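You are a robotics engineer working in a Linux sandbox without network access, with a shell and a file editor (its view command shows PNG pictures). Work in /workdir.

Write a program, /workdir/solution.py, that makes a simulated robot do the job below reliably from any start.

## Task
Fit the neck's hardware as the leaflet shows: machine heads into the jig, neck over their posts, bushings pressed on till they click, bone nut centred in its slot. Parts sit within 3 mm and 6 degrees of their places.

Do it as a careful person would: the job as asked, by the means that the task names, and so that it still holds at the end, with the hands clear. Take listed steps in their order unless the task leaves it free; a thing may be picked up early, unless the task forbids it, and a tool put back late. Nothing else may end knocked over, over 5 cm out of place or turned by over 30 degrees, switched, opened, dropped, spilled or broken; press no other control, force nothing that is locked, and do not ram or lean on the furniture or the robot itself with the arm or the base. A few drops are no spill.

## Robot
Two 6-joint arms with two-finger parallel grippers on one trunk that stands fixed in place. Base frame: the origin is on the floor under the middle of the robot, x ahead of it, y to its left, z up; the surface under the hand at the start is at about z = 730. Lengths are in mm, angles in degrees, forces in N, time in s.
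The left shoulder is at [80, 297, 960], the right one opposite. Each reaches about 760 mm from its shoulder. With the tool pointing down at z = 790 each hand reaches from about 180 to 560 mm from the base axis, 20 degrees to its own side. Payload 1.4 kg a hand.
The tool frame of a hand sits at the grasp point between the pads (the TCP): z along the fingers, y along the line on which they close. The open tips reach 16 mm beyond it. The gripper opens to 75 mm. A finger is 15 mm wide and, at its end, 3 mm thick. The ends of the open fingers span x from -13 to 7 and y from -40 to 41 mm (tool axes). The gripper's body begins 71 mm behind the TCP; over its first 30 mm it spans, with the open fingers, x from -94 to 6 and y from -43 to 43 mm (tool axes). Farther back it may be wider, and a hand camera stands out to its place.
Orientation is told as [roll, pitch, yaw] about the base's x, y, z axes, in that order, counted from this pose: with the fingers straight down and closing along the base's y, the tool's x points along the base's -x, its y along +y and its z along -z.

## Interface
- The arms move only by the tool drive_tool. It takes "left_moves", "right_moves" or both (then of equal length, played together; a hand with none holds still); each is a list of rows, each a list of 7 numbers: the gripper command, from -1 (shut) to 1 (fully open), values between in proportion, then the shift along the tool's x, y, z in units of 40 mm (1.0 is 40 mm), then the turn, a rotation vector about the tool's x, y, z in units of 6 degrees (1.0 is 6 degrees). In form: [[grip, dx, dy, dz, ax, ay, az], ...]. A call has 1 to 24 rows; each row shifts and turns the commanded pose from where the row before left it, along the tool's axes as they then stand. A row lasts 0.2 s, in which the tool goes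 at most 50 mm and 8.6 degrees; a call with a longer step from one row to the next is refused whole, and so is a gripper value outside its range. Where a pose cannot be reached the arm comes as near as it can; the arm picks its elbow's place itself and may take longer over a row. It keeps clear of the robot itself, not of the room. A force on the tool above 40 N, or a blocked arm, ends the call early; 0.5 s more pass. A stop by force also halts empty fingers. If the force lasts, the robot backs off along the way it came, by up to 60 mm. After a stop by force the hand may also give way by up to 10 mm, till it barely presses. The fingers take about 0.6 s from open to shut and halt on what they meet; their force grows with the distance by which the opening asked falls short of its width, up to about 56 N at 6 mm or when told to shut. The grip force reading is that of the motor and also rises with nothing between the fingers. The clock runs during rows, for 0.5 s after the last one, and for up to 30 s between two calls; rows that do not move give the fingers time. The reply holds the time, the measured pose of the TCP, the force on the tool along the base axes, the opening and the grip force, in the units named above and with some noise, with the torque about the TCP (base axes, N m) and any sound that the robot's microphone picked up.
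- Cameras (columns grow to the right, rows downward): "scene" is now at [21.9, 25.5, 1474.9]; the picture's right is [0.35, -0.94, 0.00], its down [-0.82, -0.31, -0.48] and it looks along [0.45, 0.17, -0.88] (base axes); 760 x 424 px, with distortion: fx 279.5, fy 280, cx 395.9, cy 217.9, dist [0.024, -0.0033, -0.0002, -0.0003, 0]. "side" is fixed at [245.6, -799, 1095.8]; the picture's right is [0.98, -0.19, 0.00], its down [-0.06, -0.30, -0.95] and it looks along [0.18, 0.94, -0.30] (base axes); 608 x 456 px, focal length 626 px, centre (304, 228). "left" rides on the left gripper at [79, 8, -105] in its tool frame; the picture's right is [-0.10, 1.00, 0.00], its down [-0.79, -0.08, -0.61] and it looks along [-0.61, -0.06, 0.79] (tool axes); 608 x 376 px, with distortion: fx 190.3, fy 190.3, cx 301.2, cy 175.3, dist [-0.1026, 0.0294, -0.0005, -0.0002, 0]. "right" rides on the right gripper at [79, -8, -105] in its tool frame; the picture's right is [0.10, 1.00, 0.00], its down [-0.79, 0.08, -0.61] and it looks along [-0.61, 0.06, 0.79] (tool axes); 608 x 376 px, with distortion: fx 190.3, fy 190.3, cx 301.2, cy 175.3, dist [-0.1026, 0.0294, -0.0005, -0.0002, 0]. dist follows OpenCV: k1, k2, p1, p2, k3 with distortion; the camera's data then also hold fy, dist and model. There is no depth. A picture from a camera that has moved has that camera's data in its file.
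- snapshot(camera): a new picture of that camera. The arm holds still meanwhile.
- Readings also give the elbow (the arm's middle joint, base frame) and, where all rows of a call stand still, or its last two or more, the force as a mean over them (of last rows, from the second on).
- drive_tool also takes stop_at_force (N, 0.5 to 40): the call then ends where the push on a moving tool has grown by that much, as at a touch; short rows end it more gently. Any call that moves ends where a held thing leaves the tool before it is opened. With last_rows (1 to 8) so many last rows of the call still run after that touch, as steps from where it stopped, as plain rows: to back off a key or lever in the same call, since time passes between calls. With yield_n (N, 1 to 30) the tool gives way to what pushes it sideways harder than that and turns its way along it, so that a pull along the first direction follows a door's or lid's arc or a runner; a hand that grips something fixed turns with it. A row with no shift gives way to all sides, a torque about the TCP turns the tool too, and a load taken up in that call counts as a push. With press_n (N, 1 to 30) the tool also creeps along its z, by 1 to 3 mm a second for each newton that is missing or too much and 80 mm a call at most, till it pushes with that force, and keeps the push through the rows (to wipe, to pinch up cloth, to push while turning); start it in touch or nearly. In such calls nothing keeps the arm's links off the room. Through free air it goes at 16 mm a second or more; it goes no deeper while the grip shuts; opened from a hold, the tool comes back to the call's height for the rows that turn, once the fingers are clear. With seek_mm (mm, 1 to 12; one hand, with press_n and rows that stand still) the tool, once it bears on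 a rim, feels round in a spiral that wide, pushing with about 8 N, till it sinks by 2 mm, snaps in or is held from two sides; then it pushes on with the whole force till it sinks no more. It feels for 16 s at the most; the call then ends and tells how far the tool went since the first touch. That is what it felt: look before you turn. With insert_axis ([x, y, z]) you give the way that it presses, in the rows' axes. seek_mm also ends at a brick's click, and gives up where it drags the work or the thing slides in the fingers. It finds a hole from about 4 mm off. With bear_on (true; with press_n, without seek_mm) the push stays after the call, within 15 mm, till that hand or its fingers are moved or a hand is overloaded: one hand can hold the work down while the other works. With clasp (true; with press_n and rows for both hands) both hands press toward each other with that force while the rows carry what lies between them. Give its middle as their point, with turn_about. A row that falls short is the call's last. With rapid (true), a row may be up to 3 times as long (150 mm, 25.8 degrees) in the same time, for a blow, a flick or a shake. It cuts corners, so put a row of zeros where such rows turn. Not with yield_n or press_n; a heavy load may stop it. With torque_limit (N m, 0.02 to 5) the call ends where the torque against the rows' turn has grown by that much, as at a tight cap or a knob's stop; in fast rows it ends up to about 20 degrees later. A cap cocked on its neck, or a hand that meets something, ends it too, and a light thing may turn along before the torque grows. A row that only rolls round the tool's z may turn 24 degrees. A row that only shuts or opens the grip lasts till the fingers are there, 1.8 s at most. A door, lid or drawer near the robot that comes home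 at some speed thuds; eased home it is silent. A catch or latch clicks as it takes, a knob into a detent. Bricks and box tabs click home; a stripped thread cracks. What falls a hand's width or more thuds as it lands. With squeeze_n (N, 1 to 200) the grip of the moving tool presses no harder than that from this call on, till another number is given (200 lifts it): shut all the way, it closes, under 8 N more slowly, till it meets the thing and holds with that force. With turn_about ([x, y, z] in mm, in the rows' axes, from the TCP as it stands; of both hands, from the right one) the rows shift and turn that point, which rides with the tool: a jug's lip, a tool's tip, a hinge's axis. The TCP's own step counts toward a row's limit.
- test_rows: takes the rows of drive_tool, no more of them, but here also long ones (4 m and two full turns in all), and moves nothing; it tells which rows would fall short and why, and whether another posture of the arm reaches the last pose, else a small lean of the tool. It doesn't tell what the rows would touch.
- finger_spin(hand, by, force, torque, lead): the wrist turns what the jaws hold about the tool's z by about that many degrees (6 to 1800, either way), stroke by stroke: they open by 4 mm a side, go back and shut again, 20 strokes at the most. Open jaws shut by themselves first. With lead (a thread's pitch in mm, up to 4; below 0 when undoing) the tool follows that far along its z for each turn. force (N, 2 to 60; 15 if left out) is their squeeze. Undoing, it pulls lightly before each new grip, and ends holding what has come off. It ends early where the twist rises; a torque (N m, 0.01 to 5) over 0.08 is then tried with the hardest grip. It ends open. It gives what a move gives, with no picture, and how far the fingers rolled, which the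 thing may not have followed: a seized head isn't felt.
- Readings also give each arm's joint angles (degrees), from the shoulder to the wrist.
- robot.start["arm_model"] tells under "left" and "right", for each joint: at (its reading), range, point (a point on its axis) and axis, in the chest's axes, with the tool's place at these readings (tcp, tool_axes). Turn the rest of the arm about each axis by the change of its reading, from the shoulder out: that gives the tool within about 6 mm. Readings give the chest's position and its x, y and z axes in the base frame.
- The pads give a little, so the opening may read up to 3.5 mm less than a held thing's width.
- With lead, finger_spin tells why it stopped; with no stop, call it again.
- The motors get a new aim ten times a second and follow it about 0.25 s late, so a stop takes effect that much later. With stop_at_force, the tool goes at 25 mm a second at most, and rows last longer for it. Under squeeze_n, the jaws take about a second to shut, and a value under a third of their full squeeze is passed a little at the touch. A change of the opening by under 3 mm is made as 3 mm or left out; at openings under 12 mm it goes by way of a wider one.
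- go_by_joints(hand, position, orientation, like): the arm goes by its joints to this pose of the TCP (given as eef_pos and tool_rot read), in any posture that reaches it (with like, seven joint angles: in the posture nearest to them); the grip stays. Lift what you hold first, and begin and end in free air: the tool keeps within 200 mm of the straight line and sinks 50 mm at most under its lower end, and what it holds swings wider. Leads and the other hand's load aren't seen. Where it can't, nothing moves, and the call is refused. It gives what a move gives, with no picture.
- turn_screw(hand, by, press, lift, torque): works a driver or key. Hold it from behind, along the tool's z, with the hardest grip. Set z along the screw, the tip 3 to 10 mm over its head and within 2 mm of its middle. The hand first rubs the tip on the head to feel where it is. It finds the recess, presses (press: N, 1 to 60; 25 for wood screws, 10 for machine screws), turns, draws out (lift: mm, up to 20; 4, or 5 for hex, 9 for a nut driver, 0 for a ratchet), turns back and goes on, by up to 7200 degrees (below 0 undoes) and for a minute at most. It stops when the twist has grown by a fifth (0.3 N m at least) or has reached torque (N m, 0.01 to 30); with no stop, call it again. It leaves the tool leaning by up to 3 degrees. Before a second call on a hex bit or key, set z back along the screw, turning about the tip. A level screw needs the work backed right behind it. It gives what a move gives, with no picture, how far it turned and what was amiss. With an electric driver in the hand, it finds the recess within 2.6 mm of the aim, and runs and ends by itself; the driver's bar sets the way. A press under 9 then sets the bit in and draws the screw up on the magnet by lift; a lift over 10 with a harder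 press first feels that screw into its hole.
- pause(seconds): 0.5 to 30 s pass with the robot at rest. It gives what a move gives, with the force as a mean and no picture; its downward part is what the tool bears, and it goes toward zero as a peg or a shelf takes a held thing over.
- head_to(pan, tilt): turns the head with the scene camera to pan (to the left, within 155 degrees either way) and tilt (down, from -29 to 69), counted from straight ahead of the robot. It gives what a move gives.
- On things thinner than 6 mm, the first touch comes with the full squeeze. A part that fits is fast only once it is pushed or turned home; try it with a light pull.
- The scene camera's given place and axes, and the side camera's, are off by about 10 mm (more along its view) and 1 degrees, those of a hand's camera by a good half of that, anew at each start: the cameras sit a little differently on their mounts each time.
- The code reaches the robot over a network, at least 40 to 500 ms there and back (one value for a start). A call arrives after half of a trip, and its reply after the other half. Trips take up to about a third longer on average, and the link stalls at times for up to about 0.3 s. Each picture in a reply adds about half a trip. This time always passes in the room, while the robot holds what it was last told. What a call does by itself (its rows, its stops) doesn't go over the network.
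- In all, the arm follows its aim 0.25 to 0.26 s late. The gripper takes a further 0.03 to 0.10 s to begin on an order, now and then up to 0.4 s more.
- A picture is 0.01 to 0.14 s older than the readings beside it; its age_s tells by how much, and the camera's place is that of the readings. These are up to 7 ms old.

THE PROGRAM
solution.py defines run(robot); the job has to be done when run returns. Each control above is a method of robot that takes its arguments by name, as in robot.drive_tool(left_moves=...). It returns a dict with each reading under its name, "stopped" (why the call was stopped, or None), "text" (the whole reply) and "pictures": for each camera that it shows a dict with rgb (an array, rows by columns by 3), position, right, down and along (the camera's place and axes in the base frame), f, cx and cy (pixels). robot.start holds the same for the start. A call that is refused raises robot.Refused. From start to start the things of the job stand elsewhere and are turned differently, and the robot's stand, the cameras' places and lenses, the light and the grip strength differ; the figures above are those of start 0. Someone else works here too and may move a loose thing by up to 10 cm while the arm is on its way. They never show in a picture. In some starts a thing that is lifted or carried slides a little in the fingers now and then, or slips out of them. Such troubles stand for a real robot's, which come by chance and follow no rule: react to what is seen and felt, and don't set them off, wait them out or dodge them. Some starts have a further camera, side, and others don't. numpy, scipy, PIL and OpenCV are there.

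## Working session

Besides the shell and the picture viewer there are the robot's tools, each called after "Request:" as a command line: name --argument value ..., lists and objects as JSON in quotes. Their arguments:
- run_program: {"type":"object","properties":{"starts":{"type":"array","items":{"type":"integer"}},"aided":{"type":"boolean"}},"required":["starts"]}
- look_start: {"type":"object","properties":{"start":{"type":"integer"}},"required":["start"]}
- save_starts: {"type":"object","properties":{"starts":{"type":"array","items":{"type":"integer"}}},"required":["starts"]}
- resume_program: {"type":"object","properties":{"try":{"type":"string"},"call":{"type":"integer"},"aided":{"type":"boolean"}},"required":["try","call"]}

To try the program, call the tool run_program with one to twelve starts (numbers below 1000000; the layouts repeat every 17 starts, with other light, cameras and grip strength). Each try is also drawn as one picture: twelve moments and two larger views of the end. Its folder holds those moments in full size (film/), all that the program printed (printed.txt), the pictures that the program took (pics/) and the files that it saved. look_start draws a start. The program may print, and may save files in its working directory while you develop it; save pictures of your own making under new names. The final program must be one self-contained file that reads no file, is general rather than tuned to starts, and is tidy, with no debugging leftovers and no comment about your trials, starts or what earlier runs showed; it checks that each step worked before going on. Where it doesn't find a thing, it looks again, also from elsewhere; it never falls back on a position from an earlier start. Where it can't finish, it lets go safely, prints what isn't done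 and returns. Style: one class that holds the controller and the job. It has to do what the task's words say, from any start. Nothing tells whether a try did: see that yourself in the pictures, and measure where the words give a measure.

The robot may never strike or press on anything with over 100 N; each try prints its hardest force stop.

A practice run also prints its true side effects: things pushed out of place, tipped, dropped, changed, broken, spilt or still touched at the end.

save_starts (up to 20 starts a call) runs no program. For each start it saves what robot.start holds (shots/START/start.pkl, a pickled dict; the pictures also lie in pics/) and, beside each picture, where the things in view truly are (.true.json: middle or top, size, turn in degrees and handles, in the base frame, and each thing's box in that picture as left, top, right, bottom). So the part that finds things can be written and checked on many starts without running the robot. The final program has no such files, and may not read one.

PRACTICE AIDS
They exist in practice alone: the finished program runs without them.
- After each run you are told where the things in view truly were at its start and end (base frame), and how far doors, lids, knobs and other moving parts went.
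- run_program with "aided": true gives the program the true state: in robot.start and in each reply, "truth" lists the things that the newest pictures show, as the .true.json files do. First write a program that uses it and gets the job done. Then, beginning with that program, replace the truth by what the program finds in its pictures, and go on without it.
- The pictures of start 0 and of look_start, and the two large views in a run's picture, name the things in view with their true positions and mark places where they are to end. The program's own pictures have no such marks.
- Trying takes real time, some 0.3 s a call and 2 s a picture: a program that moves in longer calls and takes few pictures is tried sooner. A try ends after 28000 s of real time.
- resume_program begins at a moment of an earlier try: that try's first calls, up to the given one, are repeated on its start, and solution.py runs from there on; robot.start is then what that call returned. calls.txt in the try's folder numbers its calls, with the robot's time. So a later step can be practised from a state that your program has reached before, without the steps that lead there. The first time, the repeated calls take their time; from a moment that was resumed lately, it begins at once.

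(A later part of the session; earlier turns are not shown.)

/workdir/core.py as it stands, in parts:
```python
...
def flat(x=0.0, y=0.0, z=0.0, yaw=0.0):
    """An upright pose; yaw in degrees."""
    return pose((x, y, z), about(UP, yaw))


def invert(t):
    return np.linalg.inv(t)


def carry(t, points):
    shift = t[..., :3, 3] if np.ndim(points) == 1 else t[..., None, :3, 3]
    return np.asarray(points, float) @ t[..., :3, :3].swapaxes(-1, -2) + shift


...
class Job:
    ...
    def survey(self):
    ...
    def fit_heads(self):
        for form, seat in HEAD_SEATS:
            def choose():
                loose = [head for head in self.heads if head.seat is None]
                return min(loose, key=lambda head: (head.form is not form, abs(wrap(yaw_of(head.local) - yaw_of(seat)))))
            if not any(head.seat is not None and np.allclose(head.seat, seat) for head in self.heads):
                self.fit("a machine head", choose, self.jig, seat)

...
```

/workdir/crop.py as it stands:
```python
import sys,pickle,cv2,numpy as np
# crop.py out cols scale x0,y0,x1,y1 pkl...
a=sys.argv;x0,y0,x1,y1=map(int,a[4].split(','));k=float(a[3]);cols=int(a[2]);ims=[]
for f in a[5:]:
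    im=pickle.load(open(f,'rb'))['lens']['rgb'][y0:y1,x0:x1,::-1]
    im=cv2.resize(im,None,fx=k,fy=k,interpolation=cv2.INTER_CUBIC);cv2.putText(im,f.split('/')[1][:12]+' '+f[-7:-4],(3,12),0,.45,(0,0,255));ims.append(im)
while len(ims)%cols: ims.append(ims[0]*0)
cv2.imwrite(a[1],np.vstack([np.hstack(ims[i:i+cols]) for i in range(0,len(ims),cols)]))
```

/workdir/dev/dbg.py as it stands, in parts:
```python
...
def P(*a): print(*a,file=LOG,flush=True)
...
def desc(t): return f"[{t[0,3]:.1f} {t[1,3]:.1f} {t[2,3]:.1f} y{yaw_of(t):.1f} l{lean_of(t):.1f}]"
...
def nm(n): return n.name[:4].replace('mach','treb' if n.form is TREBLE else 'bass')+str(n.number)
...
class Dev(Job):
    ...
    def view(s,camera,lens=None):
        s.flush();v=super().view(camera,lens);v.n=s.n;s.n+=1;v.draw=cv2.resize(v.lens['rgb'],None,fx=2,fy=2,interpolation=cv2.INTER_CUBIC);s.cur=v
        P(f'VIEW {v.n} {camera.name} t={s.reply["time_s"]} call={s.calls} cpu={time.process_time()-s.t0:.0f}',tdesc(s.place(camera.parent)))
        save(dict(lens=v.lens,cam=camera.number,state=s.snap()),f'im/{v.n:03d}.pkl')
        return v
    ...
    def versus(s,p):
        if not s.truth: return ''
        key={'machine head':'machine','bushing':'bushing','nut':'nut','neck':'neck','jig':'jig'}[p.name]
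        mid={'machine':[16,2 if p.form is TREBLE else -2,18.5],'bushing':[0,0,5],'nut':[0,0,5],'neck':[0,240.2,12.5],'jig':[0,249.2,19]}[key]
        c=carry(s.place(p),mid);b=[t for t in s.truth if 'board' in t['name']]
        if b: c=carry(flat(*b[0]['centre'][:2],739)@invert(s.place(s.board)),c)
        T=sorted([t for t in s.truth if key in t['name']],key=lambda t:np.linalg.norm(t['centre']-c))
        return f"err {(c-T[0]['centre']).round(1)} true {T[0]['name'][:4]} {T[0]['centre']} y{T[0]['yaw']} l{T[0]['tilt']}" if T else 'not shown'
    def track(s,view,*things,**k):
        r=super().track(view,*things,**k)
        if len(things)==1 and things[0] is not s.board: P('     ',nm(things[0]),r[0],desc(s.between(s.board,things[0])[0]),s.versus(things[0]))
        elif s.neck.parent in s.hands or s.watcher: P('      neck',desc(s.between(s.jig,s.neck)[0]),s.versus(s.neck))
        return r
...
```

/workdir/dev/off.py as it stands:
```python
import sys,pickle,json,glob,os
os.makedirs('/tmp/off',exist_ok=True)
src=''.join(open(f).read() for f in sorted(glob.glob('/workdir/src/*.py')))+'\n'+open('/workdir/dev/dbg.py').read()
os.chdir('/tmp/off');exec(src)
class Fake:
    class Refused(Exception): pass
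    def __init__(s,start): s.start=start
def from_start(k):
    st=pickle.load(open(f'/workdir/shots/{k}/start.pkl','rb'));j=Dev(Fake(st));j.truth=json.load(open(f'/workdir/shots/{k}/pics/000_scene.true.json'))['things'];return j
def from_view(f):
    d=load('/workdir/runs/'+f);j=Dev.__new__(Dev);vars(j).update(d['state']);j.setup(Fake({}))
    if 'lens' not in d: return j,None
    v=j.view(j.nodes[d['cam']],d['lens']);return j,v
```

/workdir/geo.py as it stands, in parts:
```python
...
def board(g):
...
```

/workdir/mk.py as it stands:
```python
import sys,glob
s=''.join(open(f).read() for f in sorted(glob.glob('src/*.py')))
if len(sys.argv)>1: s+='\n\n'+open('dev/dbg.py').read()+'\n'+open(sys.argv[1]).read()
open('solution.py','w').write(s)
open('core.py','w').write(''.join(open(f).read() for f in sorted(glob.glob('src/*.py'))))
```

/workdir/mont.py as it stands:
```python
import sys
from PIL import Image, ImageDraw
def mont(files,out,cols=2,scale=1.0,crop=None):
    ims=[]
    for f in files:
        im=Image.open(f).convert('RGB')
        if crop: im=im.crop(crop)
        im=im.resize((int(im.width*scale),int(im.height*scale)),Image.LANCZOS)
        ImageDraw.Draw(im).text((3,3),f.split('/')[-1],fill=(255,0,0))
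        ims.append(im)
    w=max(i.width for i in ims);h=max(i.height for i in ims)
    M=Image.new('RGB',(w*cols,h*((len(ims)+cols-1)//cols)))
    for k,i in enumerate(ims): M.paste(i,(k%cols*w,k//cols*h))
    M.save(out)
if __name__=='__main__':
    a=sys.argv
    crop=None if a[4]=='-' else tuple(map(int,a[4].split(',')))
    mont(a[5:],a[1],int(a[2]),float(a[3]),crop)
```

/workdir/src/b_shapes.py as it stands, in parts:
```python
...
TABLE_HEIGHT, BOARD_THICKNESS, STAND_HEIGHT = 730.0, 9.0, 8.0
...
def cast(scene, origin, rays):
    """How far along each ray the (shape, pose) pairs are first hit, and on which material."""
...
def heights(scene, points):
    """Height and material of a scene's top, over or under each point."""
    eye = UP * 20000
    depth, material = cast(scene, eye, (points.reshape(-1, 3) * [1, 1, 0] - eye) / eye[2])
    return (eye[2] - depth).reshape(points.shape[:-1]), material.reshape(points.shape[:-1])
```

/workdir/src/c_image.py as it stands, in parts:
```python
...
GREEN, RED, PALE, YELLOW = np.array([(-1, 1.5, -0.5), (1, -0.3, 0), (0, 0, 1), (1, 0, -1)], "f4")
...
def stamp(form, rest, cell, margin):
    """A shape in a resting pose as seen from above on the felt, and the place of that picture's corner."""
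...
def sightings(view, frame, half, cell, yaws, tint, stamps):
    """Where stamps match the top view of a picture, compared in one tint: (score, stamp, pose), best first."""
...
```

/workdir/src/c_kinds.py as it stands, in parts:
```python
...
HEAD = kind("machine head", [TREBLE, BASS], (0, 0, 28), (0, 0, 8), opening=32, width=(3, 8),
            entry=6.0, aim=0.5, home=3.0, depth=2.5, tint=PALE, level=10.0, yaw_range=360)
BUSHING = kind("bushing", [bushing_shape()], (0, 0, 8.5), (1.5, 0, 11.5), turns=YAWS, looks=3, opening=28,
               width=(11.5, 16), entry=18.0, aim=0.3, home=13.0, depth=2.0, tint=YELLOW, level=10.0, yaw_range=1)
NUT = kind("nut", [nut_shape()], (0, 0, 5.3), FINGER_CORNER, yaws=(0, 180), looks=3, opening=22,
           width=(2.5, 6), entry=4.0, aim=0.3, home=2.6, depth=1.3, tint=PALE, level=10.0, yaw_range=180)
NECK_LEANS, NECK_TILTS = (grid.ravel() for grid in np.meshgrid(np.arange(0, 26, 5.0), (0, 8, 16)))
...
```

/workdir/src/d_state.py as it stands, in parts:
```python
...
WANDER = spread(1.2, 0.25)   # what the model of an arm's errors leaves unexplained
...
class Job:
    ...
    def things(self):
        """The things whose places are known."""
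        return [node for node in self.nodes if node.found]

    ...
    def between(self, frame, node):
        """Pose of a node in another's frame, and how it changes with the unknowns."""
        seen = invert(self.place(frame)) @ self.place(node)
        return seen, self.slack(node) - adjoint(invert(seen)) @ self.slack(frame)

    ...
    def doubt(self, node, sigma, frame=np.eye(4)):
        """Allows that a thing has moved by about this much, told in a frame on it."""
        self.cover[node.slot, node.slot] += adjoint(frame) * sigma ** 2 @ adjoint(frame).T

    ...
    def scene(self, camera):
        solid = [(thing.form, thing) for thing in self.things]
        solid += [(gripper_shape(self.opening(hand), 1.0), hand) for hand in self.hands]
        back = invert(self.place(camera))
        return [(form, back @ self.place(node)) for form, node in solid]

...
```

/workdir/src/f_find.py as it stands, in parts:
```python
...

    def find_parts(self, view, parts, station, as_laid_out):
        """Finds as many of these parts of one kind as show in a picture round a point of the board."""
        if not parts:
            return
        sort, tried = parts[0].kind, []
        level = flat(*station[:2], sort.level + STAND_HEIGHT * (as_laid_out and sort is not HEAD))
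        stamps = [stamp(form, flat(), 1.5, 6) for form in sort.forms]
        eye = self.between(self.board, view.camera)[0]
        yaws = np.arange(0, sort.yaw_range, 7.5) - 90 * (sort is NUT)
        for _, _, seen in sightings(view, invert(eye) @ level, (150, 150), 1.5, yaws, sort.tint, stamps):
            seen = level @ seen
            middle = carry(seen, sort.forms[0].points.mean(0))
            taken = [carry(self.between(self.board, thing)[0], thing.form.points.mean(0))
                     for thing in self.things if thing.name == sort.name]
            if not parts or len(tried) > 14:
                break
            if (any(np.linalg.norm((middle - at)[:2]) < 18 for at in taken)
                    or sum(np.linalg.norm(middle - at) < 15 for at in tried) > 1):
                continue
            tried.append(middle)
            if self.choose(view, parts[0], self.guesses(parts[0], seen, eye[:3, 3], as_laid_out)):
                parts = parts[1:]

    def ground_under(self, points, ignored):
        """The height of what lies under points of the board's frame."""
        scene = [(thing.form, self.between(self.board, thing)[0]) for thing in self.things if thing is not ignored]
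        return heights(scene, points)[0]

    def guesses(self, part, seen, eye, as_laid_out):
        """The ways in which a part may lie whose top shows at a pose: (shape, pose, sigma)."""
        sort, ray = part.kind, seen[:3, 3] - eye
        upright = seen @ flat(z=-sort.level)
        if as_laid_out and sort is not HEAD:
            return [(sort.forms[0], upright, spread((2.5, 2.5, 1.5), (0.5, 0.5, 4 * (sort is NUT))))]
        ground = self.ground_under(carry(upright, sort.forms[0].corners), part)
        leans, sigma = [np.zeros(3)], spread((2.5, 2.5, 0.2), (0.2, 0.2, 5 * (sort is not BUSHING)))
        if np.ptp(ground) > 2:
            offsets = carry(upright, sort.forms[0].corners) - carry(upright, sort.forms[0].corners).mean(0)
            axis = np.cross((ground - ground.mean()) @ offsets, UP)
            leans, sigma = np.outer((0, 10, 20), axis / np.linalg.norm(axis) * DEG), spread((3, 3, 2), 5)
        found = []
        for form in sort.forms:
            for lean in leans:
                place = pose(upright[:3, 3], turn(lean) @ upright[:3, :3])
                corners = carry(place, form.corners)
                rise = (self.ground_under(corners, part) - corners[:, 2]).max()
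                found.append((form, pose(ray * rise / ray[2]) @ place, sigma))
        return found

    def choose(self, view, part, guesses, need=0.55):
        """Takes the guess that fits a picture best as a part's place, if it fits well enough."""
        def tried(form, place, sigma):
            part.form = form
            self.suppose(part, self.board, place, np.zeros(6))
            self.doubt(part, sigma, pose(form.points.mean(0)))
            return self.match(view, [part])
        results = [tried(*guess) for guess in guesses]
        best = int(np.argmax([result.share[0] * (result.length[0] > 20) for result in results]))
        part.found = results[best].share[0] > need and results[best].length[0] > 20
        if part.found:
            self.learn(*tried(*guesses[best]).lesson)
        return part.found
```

```bash
cd /workdir && python - <<'E'
s=open('src/f_find.py').read()
a=s.index("    def find_parts"); b=s.index("    def guesses")
s=s[:a]+'''    def find_parts(self, view, parts, station, as_laid_out):
        """Finds as many of these parts of one kind as show in a picture round a point of the board."""
        if not parts:
            return
        sort, tried, dismissed = parts[0].kind, [], []
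        level = flat(*station[:2], sort.level + STAND_HEIGHT * (as_laid_out and sort is not HEAD))
        stamps = [stamp(form, flat(), 1.5, 6) for form in sort.forms]
        eye = self.between(self.board, view.camera)[0]
        yaws = np.arange(0, sort.yaw_range, 7.5) - 90 * (sort is NUT)
        for score, number, seen in sightings(view, invert(eye) @ level, (150, 150), 1.5, yaws, sort.tint, stamps):
            if not parts or len(tried) > 7 or score < sort.likeness:
                break
            points = carry(level @ seen, sort.forms[number].points)
            middle = points.mean(0)
            if (sum(np.linalg.norm(middle - at) < 12 for at in tried) > 1
                    or any(np.linalg.norm(middle - at) < 8 for at in dismissed)):
                continue
            others = [thing for thing in self.things[1:] if as_laid_out or thing not in (self.jig, self.neck)]
            if self.ground_under(points, others).max() > -20:
                dismissed.append(middle)
                continue
            tried.append(middle)
            if self.choose(view, parts[0], self.guesses(parts[0], level @ seen, eye[:3, 3], as_laid_out)):
                parts = parts[1:]

    def ground_under(self, points, things):
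        """The height of these things under points of the board's frame."""
        return heights([(thing.form, self.between(self.board, thing)[0]) for thing in things], points)[0]

'''+s[b:]
s=s.replace("self.ground_under(carry(upright, sort.forms[0].corners), part)","self.ground_under(carry(upright, sort.forms[0].corners), self.things)").replace("self.ground_under(corners, part)","self.ground_under(corners, self.things)")
s=s.replace("thing not in (self.jig, self.neck)]","thing.name not in (\"jig\", \"neck\")]").replace("need=0.55","need=0.6")
open('src/f_find.py','w').write(s)
s=open('src/c_kinds.py').read()
s=s.replace("tint=PALE, level=10.0, yaw_range=360","tint=PALE, likeness=0.5, level=10.0, yaw_range=360").replace("tint=YELLOW, level","tint=YELLOW, likeness=0.65, level").replace("tint=PALE, level=10.0, yaw_range=180","tint=PALE, likeness=0.6, level=10.0, yaw_range=180")
open('src/c_kinds.py','w').write(s)
E
cat > t.py <<'E'
exec(open('/workdir/dev/off.py').read())
for k in (0,16):
    j,v=from_view(f'018_start{k}/im/003.pkl')
    for n,st in ((3,-320),(4,-190),(5,-60)):
        j2,v2=from_view(f'018_start{k}/im/{n:03d}.pkl')
        for a,b in zip(j.hands,j2.hands): a.q=b.q
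        j.reply=j2.reply;j.truth=j2.truth;v=j.view(j.nodes[v2.camera.number],v2.lens);j.cover[:60,:60]+=0
        for h in j.hands: j.doubt(h,np.r_[WANDER]) if 0 else None
        for h in j.hands: j.cover[h.slot.start:h.slot.start+6,h.slot.start:h.slot.start+6]+=np.diag(WANDER**2)
        j.track(v,j.board,j.jig,j.neck);t=time.time()
        for sort in (HEAD,BUSHING,NUT): j.find_parts(v,[p for p in j.heads+j.bushings+[j.nut] if p.kind is sort and not p.found],(-30,st,0),True)
        print(k,n,'%.1f'%(time.time()-t))
E
python t.py; grep choose /tmp/off/log.txt
```

```text
0 3 2.4
0 4 1.4
0 5 0.8
16 3 1.8
16 4 1.6
16 5 1.2
   choose bass9 True [-40.3 -335.0 -0.0 y1.8 l0.0] err [-2.4  8.8  1.3] true bass [370.0, -187.0, 757.0] y-88.0 l0
   choose treb10 True [-92.7 -348.7 0.0 y-94.4 l1.8] err [-2.2  7.6  1.5] true treb [302.0, -215.0, 757.0] y-4.0 l0
   choose bass11 True [-40.4 -229.3 0.0 y5.0 l0.0] err [-4.1  8.5  1.4] true bass [370.0, -80.0, 757.0] y-86.0 l0
   choose bass12 True [-29.1 -379.0 -2.8 y-103.2 l10.4] err [-3.3 10.2  3.3] true bass [363.0, -249.0, 750.0] y171.0 l18
   choose treb13 True [-7.9 -123.5 -0.0 y174.3 l0.0] err [-0.   0.1  0.5] true treb [370.0, 26.0, 757.0] y-95.0 l0
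   choose bass14 False [-12.9 -73.7 0.0 y52.5 l0.0] 
   choose bass14 True [-7.9 -71.2 -0.0 y-174.5 l0.0] err [-0.   2.3  0.5] true treb [370.0, 77.0, 757.0] y-86.0 l0
   choose bush15 True [-42.4 62.1 8.0 y-0.0 l0.0] err [-0.4  0.1  0. ] true bras [352.0, 212.0, 752.0] y90.0 l0
   choose bush16 True [-0.6 -17.7 8.0 y-0.0 l0.0] err [-0.6  0.3  0. ] true bras [394.0, 132.0, 752.0] y90.0 l0
   choose bush17 True [-42.5 -17.8 8.0 y-0.0 l0.0] err [-0.5  0.2  0. ] true bras [352.0, 132.0, 752.0] y90.0 l0
   choose bush18 True [-0.6 62.2 8.1 y-0.0 l0.0] err [-0.6  0.2  0.1] true bras [394.0, 212.0, 752.0] y90.0 l0
   choose bush19 True [-0.7 22.2 8.1 y-0.0 l0.0] err [-0.7  0.2  0.1] true bras [394.0, 172.0, 752.0] y90.0 l0
   choose bush20 True [-42.6 22.1 8.1 y-0.0 l0.0] err [-0.6  0.1  0.1] true bras [352.0, 172.0, 752.0] y90.0 l0
   choose treb9 True [-21.5 -322.4 -0.0 y172.9 l0.0] err [13.1  2.1 -3.6] true treb [458.0, -272.0, 757.0] y-97.0 l0
   choose bass10 True [-41.8 -229.1 -0.0 y5.0 l0.0] err [12.3  2.9 -3.5] true bass [470.0, -180.0, 757.0] y-86.0 l0
   choose bass11 True [-30.3 -392.5 -8.8 y90.7 l10.9] err [14.   1.8 -4.7] true bass [467.0, -329.0, 752.0] y3.0 l10
   choose treb12 True [-9.0 -123.2 -0.0 y174.7 l0.0] err [-1.1  0.3  0.5] true treb [470.0, -74.0, 757.0] y-95.0 l0
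   choose bass13 False [-47.7 -78.8 0.0 y22.5 l0.0] 
   choose treb13 True [-8.8 -70.5 -0.0 y-176.2 l0.0] err [-0.6 -0.5  0.5] true treb [470.0, -23.0, 757.0] y-86.0 l0
   choose bush15 True [-42.6 -18.5 8.2 y-0.0 l0.0] err [-0.6 -0.5  0.2] true bras [452.0, 32.0, 752.0] y90.0 l0
   choose bush16 True [-0.5 -18.4 8.3 y-0.0 l0.0] err [-0.5 -0.4  0.3] true bras [494.0, 32.0, 752.0] y90.0 l0
   choose bush17 False [-1.1 20.0 8.0 y0.0 l0.0] 
   choose bush17 True [-0.8 60.7 8.7 y-0.0 l0.0] err [-0.8 -1.3  0.7] true bras [494.0, 112.0, 752.0] y90.0 l0
   choose bush18 False [-43.1 20.0 8.0 y0.0 l0.0] 
```

```bash
cd /workdir && python - <<'E'
s=open('src/f_find.py').read()
s=s.replace('''            if self.ground_under(points, others).max() > -20:
''','''            hidden = cast(self.scene(view.camera)[-2:], np.zeros(3), carry(invert(eye), points))[0] < 1
            if hidden.mean() > 0.05 or self.ground_under(points, others).max() > -20:
''')
open('src/f_find.py','w').write(s)
E
cat > dev/y2.py <<'E'
def script(j):
    if not j.stands:
        j.survey()
        for p in j.things[1:]: P('FOUND',nm(p),desc(p.local),j.versus(p))
    j.fit_heads()
E
python mk.py dev/y2.py
```

```text
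(no output)
```

Request:
run_program --starts '[5]' --aided true

```text
start 5: the program ran to its end; ended at 956 s after 412 calls; force stops 0; side effects: none; picture: runs/019_start5/film.png
truly, at the start (base frame, mm): maple guitar neck middle [326.0, 97.0, 765.0], turned -90.0 degrees; treble machine head middle [420.0, 27.0, 757.0], turned -86.0 degrees; treble machine head middle [420.0, -24.0, 757.0], turned -95.0 degrees; treble machine head middle [420.0, -79.0, 757.0], turned -88.0 degrees; bass machine head middle [420.0, -130.0, 757.0], turned -86.0 degrees; bass machine head middle [420.0, -185.0, 757.0], turned -95.0 degrees; bass machine head middle [416.0, -267.0, 757.0], turned 98.0 degrees; bone string nut middle [423.0, 220.0, 752.0], turned -90.0 degrees; brass bushing middle [402.0, 162.0, 752.0], turned 90.0 degrees; brass bushing middle [402.0, 122.0, 752.0], turned 90.0 degrees; brass bushing middle [402.0, 82.0, 752.0], turned 90.0 degrees; brass bushing middle [444.0, 162.0, 752.0], turned 90.0 degrees; brass bushing middle [444.0, 122.0, 752.0], turned 90.0 degrees; brass bushing middle [444.0, 82.0, 752.0], turned 90.0 degrees; green job board middle [444.0, 100.0, 741.0], turned -90.0 degrees; headstock jig middle [540.0, 106.0, 758.0], turned -90.0 degrees
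truly, at the end (base frame, mm): maple guitar neck middle [326.0, 97.0, 765.0], turned -90.0 degrees; treble machine head middle [503.0, -144.0, 770.0], turned -93.0 degrees; treble machine head middle [503.0, -182.0, 772.0], turned -89.0 degrees; treble machine head middle [504.0, -108.0, 772.0], turned -90.0 degrees; bass machine head middle [577.0, -108.0, 772.0], turned -91.0 degrees; bass machine head middle [577.0, -145.0, 772.0], turned -90.0 degrees; bass machine head middle [578.0, -179.0, 775.0], turned -87.0 degrees; bone string nut middle [423.0, 220.0, 752.0], turned -90.0 degrees; brass bushing middle [402.0, 162.0, 752.0], turned 90.0 degrees; brass bushing middle [402.0, 122.0, 752.0], turned 90.0 degrees; brass bushing middle [402.0, 82.0, 752.0], turned 90.0 degrees; brass bushing middle [444.0, 162.0, 752.0], turned 90.0 degrees; brass bushing middle [444.0, 122.0, 752.0], turned 90.0 degrees; brass bushing middle [444.0, 82.0, 752.0], turned 90.0 degrees; white power plug middle [582.0, -414.0, 736.0], turned 91.0 degrees; yellow power plug middle [543.0, -449.0, 736.0], turned 92.0 degrees
Traceback (most recent call last):
  File "solution.py", line 1519, in run
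    try: script(j)
         ~~~~~~^^^
  File "solution.py", line 1527, in script
    j.fit_heads()
    ~~~~~~~~~~~^^
  File "solution.py", line 1398, in fit_heads
    self.fit("a machine head", choose, self.jig, seat)
    ~~~~~~~~^^^^^^^^^^^^^^^^^^^^^^^^^^^^^^^^^^^^^^^^^^
  File "solution.py", line 1378, in fit
    raise RuntimeError("%s is not in place (%s)" % (name, self.trouble))
RuntimeError: a machine head is not in place (a machine head is not to be found)
```

```bash
cd /workdir; grep -E "MARK|PLAN|TROUBLE|CARRIED|release|FOUND|cpu [0-9]+\.[0-9]{3}" runs/019_start5/log.txt | cut -c1-170
```

```text
FOUND jig6 [95.6 -243.0 0.2 y0.0 l0.0] err [-0.5  0.2  0.3] true head [540.0, 106.0, 758.0] y-90.0 l0
FOUND neck7 [-118.5 -242.8 13.6 y0.0 l0.0] err [-0.5  0.4  0.1] true mapl [326.0, 97.0, 765.0] y-90.0 l0
FOUND nut8 [-21.5 120.2 8.0 y-0.3 l0.0] err [-0.5  0.2 -0. ] true bone [423.0, 220.0, 752.0] y-90.0 l0
FOUND bass9 [-40.3 -281.8 -0.0 y-4.1 l0.0] err [-0.5  0.1  0.5] true bass [420.0, -185.0, 757.0] y-95.0 l0
FOUND bass10 [-12.0 -366.4 -1.1 y-172.0 l1.7] err [ 0.5  0.2 -0.2] true bass [416.0, -267.0, 757.0] y98.0 l0
FOUND treb11 [-8.1 -176.0 0.0 y-176.5 l0.0] err [0.1 0.  0.5] true treb [420.0, -79.0, 757.0] y-88.0 l0
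FOUND bass12 [-40.6 -228.9 -0.0 y3.7 l0.0] err [-0.5  0.1  0.5] true bass [420.0, -130.0, 757.0] y-86.0 l0
FOUND treb13 [-8.8 -123.2 -0.0 y174.7 l0.0] err [-0.9  0.3  0.5] true treb [420.0, -24.0, 757.0] y-95.0 l0
FOUND treb14 [-8.8 -69.9 -0.0 y-174.9 l0.0] err [-0.6 -0.3  0.5] true treb [420.0, 27.0, 757.0] y-86.0 l0
FOUND bush15 [-42.9 61.9 7.9 y-0.0 l0.0] err [-0.9 -0.1 -0.1] true bras [402.0, 162.0, 752.0] y90.0 l0
FOUND bush16 [-43.0 21.8 8.0 y0.0 l0.0] err [-1.  -0.2  0. ] true bras [402.0, 122.0, 752.0] y90.0 l0
FOUND bush17 [-1.0 62.0 8.0 y-0.0 l0.0] err [-1. -0. -0.] true bras [444.0, 162.0, 752.0] y90.0 l0
FOUND bush18 [-42.8 -18.2 8.0 y-0.0 l0.0] err [-0.8 -0.2  0. ] true bras [402.0, 82.0, 752.0] y90.0 l0
FOUND bush19 [-0.9 21.9 8.0 y-0.0 l0.0] err [-0.9 -0.1 -0. ] true bras [444.0, 122.0, 752.0] y90.0 l0
FOUND bush20 [-0.7 -18.1 8.1 y0.0 l0.0] err [-0.7 -0.1  0.1] true bras [444.0, 82.0, 752.0] y90.0 l0
MARK carry call=18 t=48.4
PLAN treb11 [430.2 -69.3 738.7 y-176.3 l0.0] right from [428.5 -70.4 774.5 y34 t15] to jig6 [511.2 -100.0 789.6 y30 t15] cpu 0.5
   release treb11 on jig6 [-21.1 36.7 14.7 y-179.8 l0.4] w 4.6
CARRIED treb11 True
MARK carry call=44 t=105.0
PLAN treb14 [428.9 37.4 738.8 y-174.6 l0.0] right from [427.3 36.2 774.6 y35 t15] to jig6 [511.5 -136.5 789.5 y30 t15] cpu 0.4
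   release treb14 on jig6 [-22.5 -0.0 14.9 y179.8 l0.2] w 4.6
CARRIED treb14 True
MARK carry call=62 t=144.4
PLAN treb13 [428.9 -16.3 738.9 y174.9 l0.0] right from [427.0 -17.2 774.7 y25 t15] to jig6 [511.5 -173.9 789.5 y30 t15] cpu 0.5
   release treb13 on jig6 [-21.7 -37.3 15.0 y179.9 l0.5] w 4.6
CARRIED treb13 True
MARK carry call=81 t=186.2
PLAN bass12 [397.2 -122.2 738.9 y3.9 l0.0] right from [395.0 -123.7 774.4 y34 t20] to jig6 [552.5 -100.3 789.3 y30 t20] cpu 0.4
   release bass12 on jig6 [20.3 35.1 14.5 y-0.2 l0.4] w 4.4
CARRIED bass12 True
MARK carry call=107 t=242.3
PLAN bass9 [397.7 -175.1 738.9 y-3.9 l0.0] right from [395.7 -175.5 774.6 y11 t15] to jig6 [553.0 -136.8 789.5 y15 t15] cpu 0.6
   release bass9 on jig6 [20.1 -0.7 14.6 y0.0 l0.3] w 4.6
CARRIED bass9 True
MARK carry call=127 t=286.4
PLAN bass10 [425.8 -259.2 737.8 y-171.8 l1.8] right from [427.2 -257.3 773.6 y-96 t15] to jig6 [554.1 -174.4 789.5 y75 t15] cpu 0.3
   release bass10 on jig6 [22.0 -37.8 17.9 y-0.1 l0.6] w 4.6
CARRIED bass10 False
MARK carry call=163 t=368.8
PLAN bass10 [554.7 -172.7 757.0 y0.0 l1.0] right from [552.6 -172.6 792.7 y15 t15] to jig6 [552.4 -172.9 789.6 y15 t15] cpu 0.3
TROUBLE a machine head is not where it was
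MARK carry call=174 t=392.5
PLAN bass10 [508.6 -134.5 755.9 y-81.9 l4.3] right from [504.3 -133.6 791.4 y-38 t18] to jig6 [552.8 -173.9 789.6 y45 t15] cpu 0.3
TROUBLE a machine head is not where it was
MARK carry call=185 t=421.0
PLAN bass10 [508.8 -135.0 755.4 y-82.8 l6.2] right from [503.7 -132.1 790.7 y-38 t21] to jig6 [552.7 -174.0 789.6 y45 t15] cpu 0.3
TROUBLE a machine head does not show in the fingers
   release bass10 on boar5 [71.2 -242.9 33.6 y-83.4 l6.1] w 4.6
MARK end call=412 t=954.8
cpu 215.067937135 {'go_by_joints': array([2.  , 1.33]), 'drive_tool': array([203.  , 346.86]), 'snapshot': array([122.  ,  97.11]), 'test_rows': array([85.  , 88.61])}
```

View /workdir/runs/019_start5/film.png

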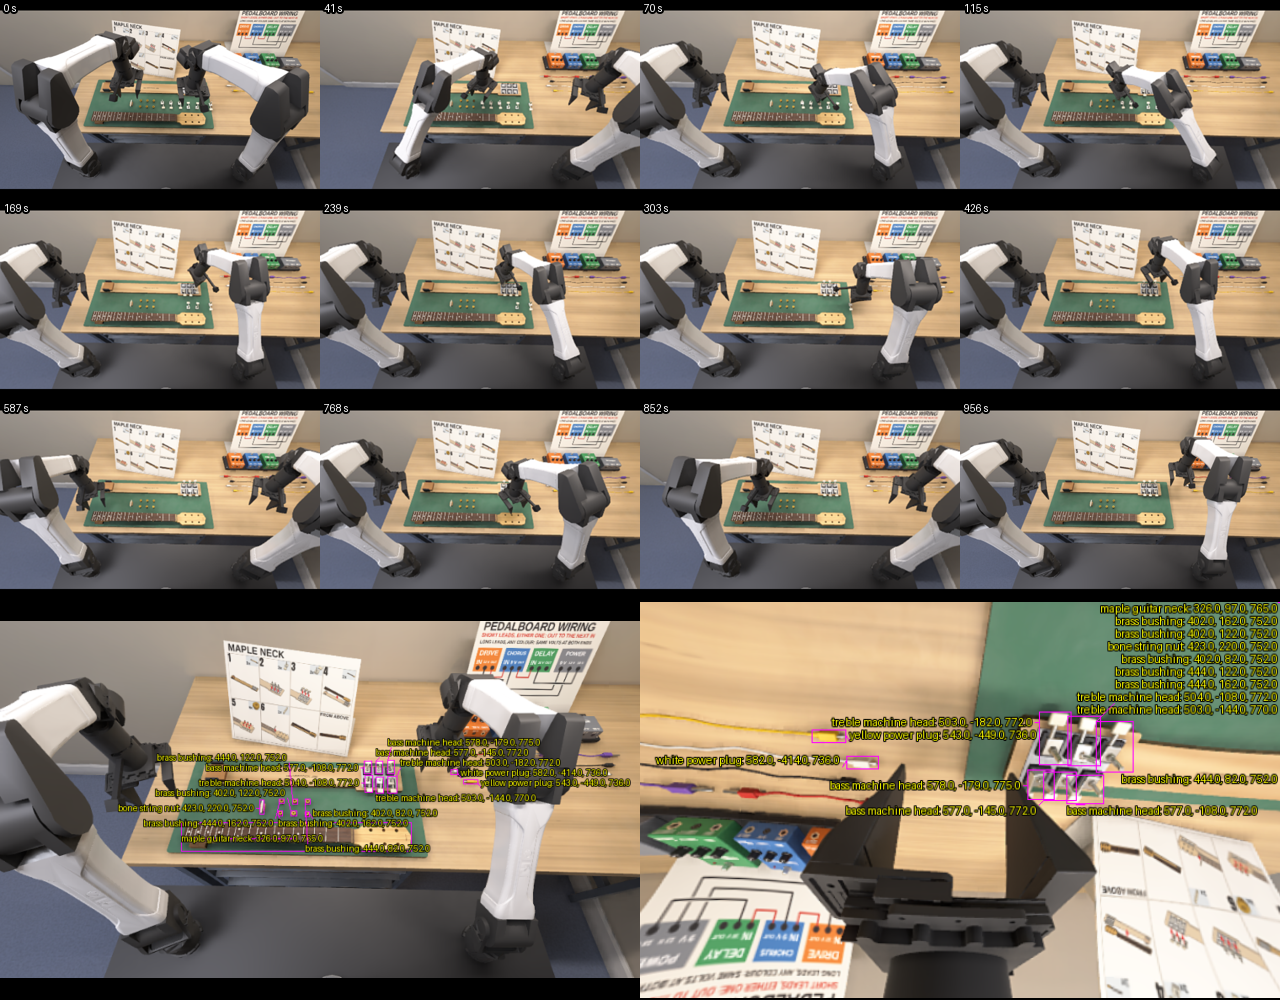

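```bash
cd /workdir && sed -n '/MARK carry call=127/,/MARK carry call=174/p' runs/019_start5/log.txt | cut -c1-190
```

```text
MARK carry call=127 t=286.4
PLAN bass10 [425.8 -259.2 737.8 y-171.8 l1.8] right from [427.2 -257.3 773.6 y-96 t15] to jig6 [554.1 -174.4 789.5 y75 t15] cpu 0.3
    moved 22 short [ 0.2   0.47 -0.28 -0.19  0.12  0.11] [ 1.5  1.  -1.9] F [-0.3, -0.7, -0.1]
VIEW 38 right t=296.6 call=131 cpu=35 [425.9 -259.0 830.4 y-96 t15]
    match boar5 jig6 neck7 [0.97 0.93 0.45] [459. 720. 381.] surp 1.8 [-2.2  -2.52 -1.85 -0.3  -0.27  0.22]
    match boar5 jig6 neck7 [0.97 0.93 0.47] [460. 719. 390.] surp 1.7 [-1.99 -2.44 -2.4  -0.4  -0.25  0.18]
    match bass10 [0.78] [149.] surp 0.6 [ 0.24 -0.18  0.26 -0.18 -0.21  0.36]
      bass10 True [-12.0 -366.4 -0.8 y-171.6 l2.0] err [-6.1  7.3  0.2] true bass [416.0, -267.0, 757.0] y98.0 l0
    moved 5 short [ 0.06 -0.08  0.27 -0.11 -0.09  0.4 ] [-0.8  0.5 -0.5] F [-0.1, 0.0, 0.3]
VIEW 39 right t=300.4 call=133 cpu=36 [436.1 -257.4 792.5 y-96 t14]
    match boar5 jig6 neck7 [1.   0.95 0.5 ] [490. 881. 489.] surp 1.2 [-0.11 -0.3   0.07  0.01 -0.19  0.11]
    match boar5 jig6 neck7 [1.   0.95 0.5 ] [490. 881. 488.] surp 0.9 [ 0.08 -0.19 -0.23 -0.05 -0.18  0.07]
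    match bass10 [0.63] [194.] surp 0.7 [-0.03  0.08 -0.17  0.58  0.18  0.21]
      bass10 True [-11.9 -366.5 -1.0 y-171.4 l1.8] err [-6.1  7.3  0. ] true bass [416.0, -267.0, 757.0] y98.0 l0
    trim 0.8 -> [0.14 0.57] yaw -0.18 2 kicks [1.7 1.1 1.1 1.5 1.  1.2]
    moved 9 short [-0.08  0.11 -0.03 -0.14 -0.05  0.  ] [ 0.5 -0.3 -0.6] F [-1.7, 0.0, -0.3]
   in hand bass10 [0.62 0.6  0.46]
    fingers 0 -> 4.6
    moved 5 short [-0.06 -0.24 -0.08 -0.19 -0.02 -0.02] [ 2.  -0.2  1.7] F [0.8, 0.0, -0.4]
VIEW 40 right t=313.0 call=139 cpu=37 [424.7 -257.7 792.8 y-96 t15]
    match boar5 jig6 neck7 [0.95 0.92 0.43] [510. 911. 559.] surp 0.9 [ 0.24 -0.75  0.24 -0.04 -0.06 -0.01]
    match boar5 jig6 neck7 [0.95 0.92 0.43] [510. 912. 560.] surp 0.9 [ 0.15 -0.73  0.35 -0.03 -0.07 -0.  ]
    match bass10 [0.56] [151.] surp 1.3 [ 0.9   0.48  0.41  1.06 -1.07  0.4 ]
    match bass10 [0.73] [150.] surp 1.2 [ 1.12  2.19  1.05  8.38 -2.63 -3.27]
      bass10 True [-14.6 -368.6 18.3 y-174.9 l9.6] err [-6.   8.9 -0.4] true bass [414.0, -267.0, 777.0] y98.0 l3
    moved 33 short [-0.03 -0.07 -0.71 -0.05  0.02 -0.1 ] [3.2 0.6 3.5] F [-4.8, -0.5, -1.2]
VIEW 41 right t=325.9 call=142 cpu=37 [551.9 -172.9 817.0 y78 t5]
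    match boar5 jig6 neck7 [0.81 0.81 0.54] [ 271.  841. 1030.] surp 4.3 [-4.36 -1.16 -4.12 -0.36  0.82 -0.03]
    match boar5 jig6 neck7 [0.81 0.81 0.55] [ 270.  841. 1031.] surp 4.2 [-4.16 -1.03 -3.58 -0.21  0.77 -0.06]
    match bass10 [0.67] [142.] surp 0.9 [ 0.46  0.79 -0.46  0.66 -0.24 -0.66]
      bass10 True [118.0 -279.9 46.3 y-0.6 l0.9] err [-6.9  6.6 -1.3] true bass [578.0, -181.0, 805.0] y-87.0 l9
    moved 5 short [-0.   -0.66  0.76 -0.36 -0.09  0.03] [-0.1  0.2  2.2] F [4.8, 0.6, 2.1]
VIEW 42 right t=330.4 call=144 cpu=38 [556.6 -171.2 799.7 y79 t5]
    match boar5 jig6 neck7 [0.7  0.67 0.54] [343. 908. 974.] surp 7.9 [ 4.77  0.89  2.87  0.14 -0.75  0.06]
    match boar5 jig6 neck7 [0.7  0.67 0.52] [343. 907. 977.] surp 7.7 [ 4.96  0.97  2.93  0.1  -0.66  0.02]
    match bass10 [0.68] [149.] surp 0.6 [ 0.18  0.56 -0.33  0.87  0.04 -0.18]
      bass10 True [114.9 -280.1 20.9 y-0.2 l0.8] err [-6.9  6.4 -0.7] true bass [575.0, -181.0, 779.0] y-87.0 l10
    trim 2.3 -> [-0.12 -0.1 ] yaw -0.19 3 kicks [2.3 1.1 1.1 1.1 0.9 1.2]
    moved 13 short [-0.06  0.18  1.45 -1.22 -0.48  0.  ] [-1.9  0.3 -8.1] F [-2.7, -0.1, 2.5]
    moved 4 short [ 0.03 -2.39  2.63 -1.99 -0.1  -0.  ] [3.9 1.9 8.9] F [1.0, 0.3, -1.4]
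    moved 7 short [ 0.02 -0.63  0.19 -0.18 -0.01 -0.1 ] [1.6 0.7 4.6] F [-2.8, -1.1, -1.4]
VIEW 43 right t=346.9 call=151 cpu=39 [555.5 -171.6 798.6 y79 t4]
    match boar5 jig6 neck7 [0.77 0.72 0.53] [348. 975. 978.] surp 1.7 [ 1.84  0.64  0.74  0.03 -0.3  -0.07]
    match boar5 jig6 neck7 [0.76 0.72 0.54] [348. 972. 980.] surp 1.7 [ 1.8   0.66  0.94  0.05 -0.27 -0.06]
    match bass10 [0.69] [155.] surp 0.5 [ 0.11  0.25  0.1   0.8   0.14 -0.14]
      bass10 True [117.0 -280.2 22.3 y-0.2 l0.8] err [-6.8  6.3 -1.4] true bass [577.0, -181.0, 781.0] y-86.0 l11
    trim 0.7 -> [-1.46  0.09] yaw -0.13 8 kicks [0.7 1.2 1.1 2.5 0.9 1.2]
    moved 6 short [-0.05  1.03 -0.3  -0.35 -0.29  0.01] [-0.3  0.2 -7.7] F [-5.1, -1.1, 0.0]
   release bass10 on jig6 [22.0 -37.8 17.9 y-0.1 l0.6] w 4.6
    fingers 32 -> 31.7
    moved 6 short [-0.01  0.9  -0.72  0.61 -0.01 -0.02] [-1.7 -0.6 -4.6] F [2.6, 0.5, 0.8]
VIEW 44 right t=368.8 call=163 cpu=41 [555.1 -172.2 817.2 y80 t4]
    match boar5 jig6 neck7 [0.73 0.73 0.55] [ 398. 1032. 1025.] surp 2.4 [ 2.41  0.82  0.13 -0.   -0.38 -0.02]
    match boar5 jig6 neck7 [0.73 0.73 0.56] [ 398. 1032. 1026.] surp 2.3 [ 2.43  0.88  0.47  0.06 -0.36 -0.03]
    match bass10 [0.62] [177.] surp 1.4 [ 0.5   0.9   0.8  -1.36  0.11 -0.14]
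      bass10 True [117.7 -280.4 18.1 y-0.2 l1.0] err [-7.3  4.6  0.6] true bass [578.0, -179.0, 775.0] y-87.0 l19
CARRIED bass10 False
MARK carry call=163 t=368.8
PLAN bass10 [554.7 -172.7 757.0 y0.0 l1.0] right from [552.6 -172.6 792.7 y15 t15] to jig6 [552.4 -172.9 789.6 y15 t15] cpu 0.3
    moved 14 short [ 0.16  0.53 -0.57  0.67 -0.    0.04] [-1.5  1.1 -2.1] F [-0.7, 0.0, -0.6]
VIEW 45 right t=376.5 call=166 cpu=42 [555.8 -173.0 850.8 y15 t16]
    match boar5 jig6 neck7 [1.   0.85 0.  ] [ 425. 1952.    0.] surp 0.6 [ 0.16 -0.31 -0.29 -0.06 -0.09  0.03]
    match bass10 [0.5] [145.] surp 0.4 [-0.02 -0.03 -0.12 -0.2   0.13  0.35]
    match bass10 [0.57] [140.] surp 0.6 [-0.17 -1.56 -0.26 -0.79 -0.14  3.64]
      bass10 True [117.6 -280.4 17.9 y0.1 l1.2] err [-7.3  4.7  0.4] true bass [578.0, -179.0, 775.0] y-87.0 l19
    moved 5 short [ 0.1  -0.05  0.47 -0.25  0.06 -0.04] [-1.3  0.3 -1.7] F [0.4, 0.2, -0.3]
VIEW 46 right t=380.3 call=168 cpu=43 [559.6 -171.5 812.5 y16 t17]
    match boar5 jig6 neck7 [0.93 0.8  0.  ] [ 470. 1982.    0.] surp 0.9 [-0.78  0.44 -0.42 -0.04  0.01  0.07]
    match bass10 [0.33] [160.] surp 0.6 [ 0.01  0.1  -0.25 -0.11  0.02  0.22]
    match bass10 [0.42] [153.] surp 1.0 [-0.26 -1.64 -0.22 -1.23 -0.28  7.05]
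      bass10 False [117.6 -280.5 17.9 y0.1 l1.2] err [-7.3  4.7  0.4] true bass [578.0, -179.0, 775.0] y-87.0 l19
TROUBLE a machine head is not where it was
    moved 6 short [-0.05  0.33  0.17  0.21  0.12  0.06] [-2.  -1.2 -3.4] F [0.7, 0.6, 0.6]
VIEW 47 right t=384.9 call=171 cpu=43 [526.5 -179.2 858.2 y15 t16]
    match boar5 jig6 neck7 [0.97 0.84 0.  ] [ 420. 1928.    0.] surp 0.6 [ 0.31 -0.22 -0.42 -0.07 -0.08 -0.03]
    match treb10 [0.44] [118.] surp 1.8 [-0.99 -1.04  0.27 -3.36  6.39 -3.75]
    match treb10 [0.37] [100.] surp 0.6 [-1.21 -0.21 -0.41 -0.01  0.85 -1.54]
    match treb10 [0.32] [114.] surp 1.6 [-2.26  1.42 -1.02  3.71 -4.39  0.01]
    match bass10 [0.32] [112.] surp 0.7 [-0.75  1.17 -0.58  1.59 -1.46  0.83]
    match bass10 [0.3] [126.] surp 2.6 [-2.38  5.43  3.45  1.98  6.49  3.42]
    match bass10 [0.27] [122.] surp 1.5 [-3.57  0.85 -0.08  1.65  3.39 -4.05]
   choose bass10 False [114.1 -281.5 21.7 y-76.0 l20.0] 
    match treb10 [0.29] [115.] surp 1.0 [-0.7  -0.58  0.01 -2.47  3.87 -0.7 ]
    match treb10 [0.31] [109.] surp 0.7 [-1.63  1.16 -0.23  1.53 -0.21  0.8 ]
    match treb10 [0.43] [119.] surp 2.3 [-3.25  3.26  0.11  8.08 -0.82  3.89]
    match bass10 [0.32] [118.] surp 1.3 [ 0.93  0.86 -0.34  0.49 -4.01  4.28]
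    match bass10 [0.22] [124.] surp 1.0 [-2.2   0.06  0.16  0.32  3.91 -2.07]
    match bass10 [0.33] [127.] surp 1.7 [-3.83  0.04 -0.54  3.59  3.5  -1.98]
   choose bass10 False [114.3 -281.7 21.6 y-83.5 l20.0] 
    match treb10 [0.23] [124.] surp 1.2 [-2.52  0.66  0.47 -3.53  0.33 -0.5 ]
    match treb10 [0.22] [123.] surp 1.2 [ 2.7  -1.08 -1.48 -1.87 -2.75  2.88]
    match treb10 [0.25] [131.] surp 2.0 [ 3.68 -0.27 -1.15  5.02  0.92  4.97]
    match bass10 [0.29] [130.] surp 1.8 [-3.47 -0.11  0.31 -5.21  1.78 -4.64]
    match bass10 [0.33] [135.] surp 0.7 [-0.31 -1.81 -0.1  -2.68 -0.29  2.17]
    match bass10 [0.42] [127.] surp 1.7 [ 3.67  0.15 -1.84  4.75 -1.79 -0.76]
   choose bass10 False [88.4 -232.9 19.0 y-99.2 l20.0] 
    moved 6 short [-0.03  0.35 -0.63 -0.11 -0.03 -0.21] [ 2.7  0.6 -0.2] F [-3.9, -1.7, -0.4]
VIEW 48 right t=392.5 call=174 cpu=47 [495.1 -158.2 858.8 y30 t5]
    match boar5 jig6 neck7 [1.   0.83 0.66] [ 398. 1466.  778.] surp 1.6 [ 0.32  0.49  0.2   0.03 -0.07  0.07]
    match treb10 [0.26] [109.] surp 1.3 [-0.45 -1.1  -0.48 -1.96 -3.48  4.4 ]
    match treb10 [0.32] [106.] surp 1.7 [ 1.77  0.61 -2.17  5.1  -6.58  1.89]
    match treb10 [0.39] [106.] surp 1.1 [ 2.99  0.78 -1.41  0.67 -3.21  1.35]
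    match bass10 [0.27] [111.] surp 1.4 [-2.41 -1.35 -0.72 -3.76 -2.45 -0.79]
    match bass10 [0.43] [109.] surp 2.1 [ 1.65  0.69 -2.11  5.99 -8.49 -0.35]
    match bass10 [0.19] [120.] surp 2.3 [0.66 6.45 0.62 0.3  0.3  1.25]
   choose bass10 False [88.1 -232.7 19.9 y-99.2 l20.0] 
    match treb10 [0.42] [101.] surp 1.9 [-2.52 -2.03  0.49 -4.49  6.82 -2.54]
    match treb10 [0.36] [118.] surp 1.0 [-2.62 -0.69 -0.32  0.51  2.3  -1.1 ]
    match treb10 [0.32] [111.] surp 1.7 [-2.27  0.4  -1.6   2.86 -5.16  0.15]
    match bass10 [0.42] [97.] surp 1.2 [-2.34  0.49 -0.07  2.74  1.2   3.71]
    match bass10 [0.34] [109.] surp 2.0 [-1.99  0.55 -0.75  3.43 -3.71  6.89]
    match bass10 [0.25] [114.] surp 1.3 [-3.16 -0.19 -1.09  1.47 -0.88 -0.99]
   choose bass10 False [113.5 -281.8 24.0 y-76.0 l20.0] 
    match treb10 [0.28] [106.] surp 1.2 [-3.07 -0.59  0.75 -3.66  2.71 -1.85]
    match treb10 [0.26] [103.] surp 2.0 [-4.46  3.9   1.18 -0.82  3.66 -6.11]
    match treb10 [0.61] [56.] surp 0.6 [-0.45  1.82  0.03  0.37  0.14 -0.76]
    match bass10 [0.19] [84.] surp 2.7 [ 1.37  4.29  0.94  0.42 -2.76  7.83]
    match bass10 [0.67] [79.] surp 4.8 [  7.45 -13.28  -4.07  -3.51  -5.94   8.05]
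    match bass10 [0.6] [71.] surp 3.7 [  4.67 -11.5   -1.66  -3.27  -2.68   4.33]
    match bass10 [0.67] [79.] surp 4.8 [  7.45 -13.28  -4.07  -3.51  -5.94   8.05]
   choose bass10 True [71.7 -242.0 17.0 y-82.2 l4.3] err [ 4.5 -5.8  2.2] true treb [503.0, -145.0, 772.0] y-89.0 l0
MARK carry call=174 t=392.5
```

```bash
cd /workdir && python crop.py v/a.png 4 3.5 250,50,370,170 runs/019_start5/im/{039,040,042,044,046,008,009,011}.pkl && python mont.py v/b.png 4 1.75 500,100,740,340 runs/019_start5/im/{039,040,042,044,046,008,009,011}.jpg
```

```text
Traceback (most recent call last):
  File "/workdir/crop.py", line 5, in <module>
    im=pickle.load(open(f,'rb'))['lens']['rgb'][y0:y1,x0:x1,::-1]
       ~~~~~~~~~~~^^^^^^^^^^^^^^
_pickle.UnpicklingError: A load persistent id instruction was encountered, but no persistent_load function was specified.
```

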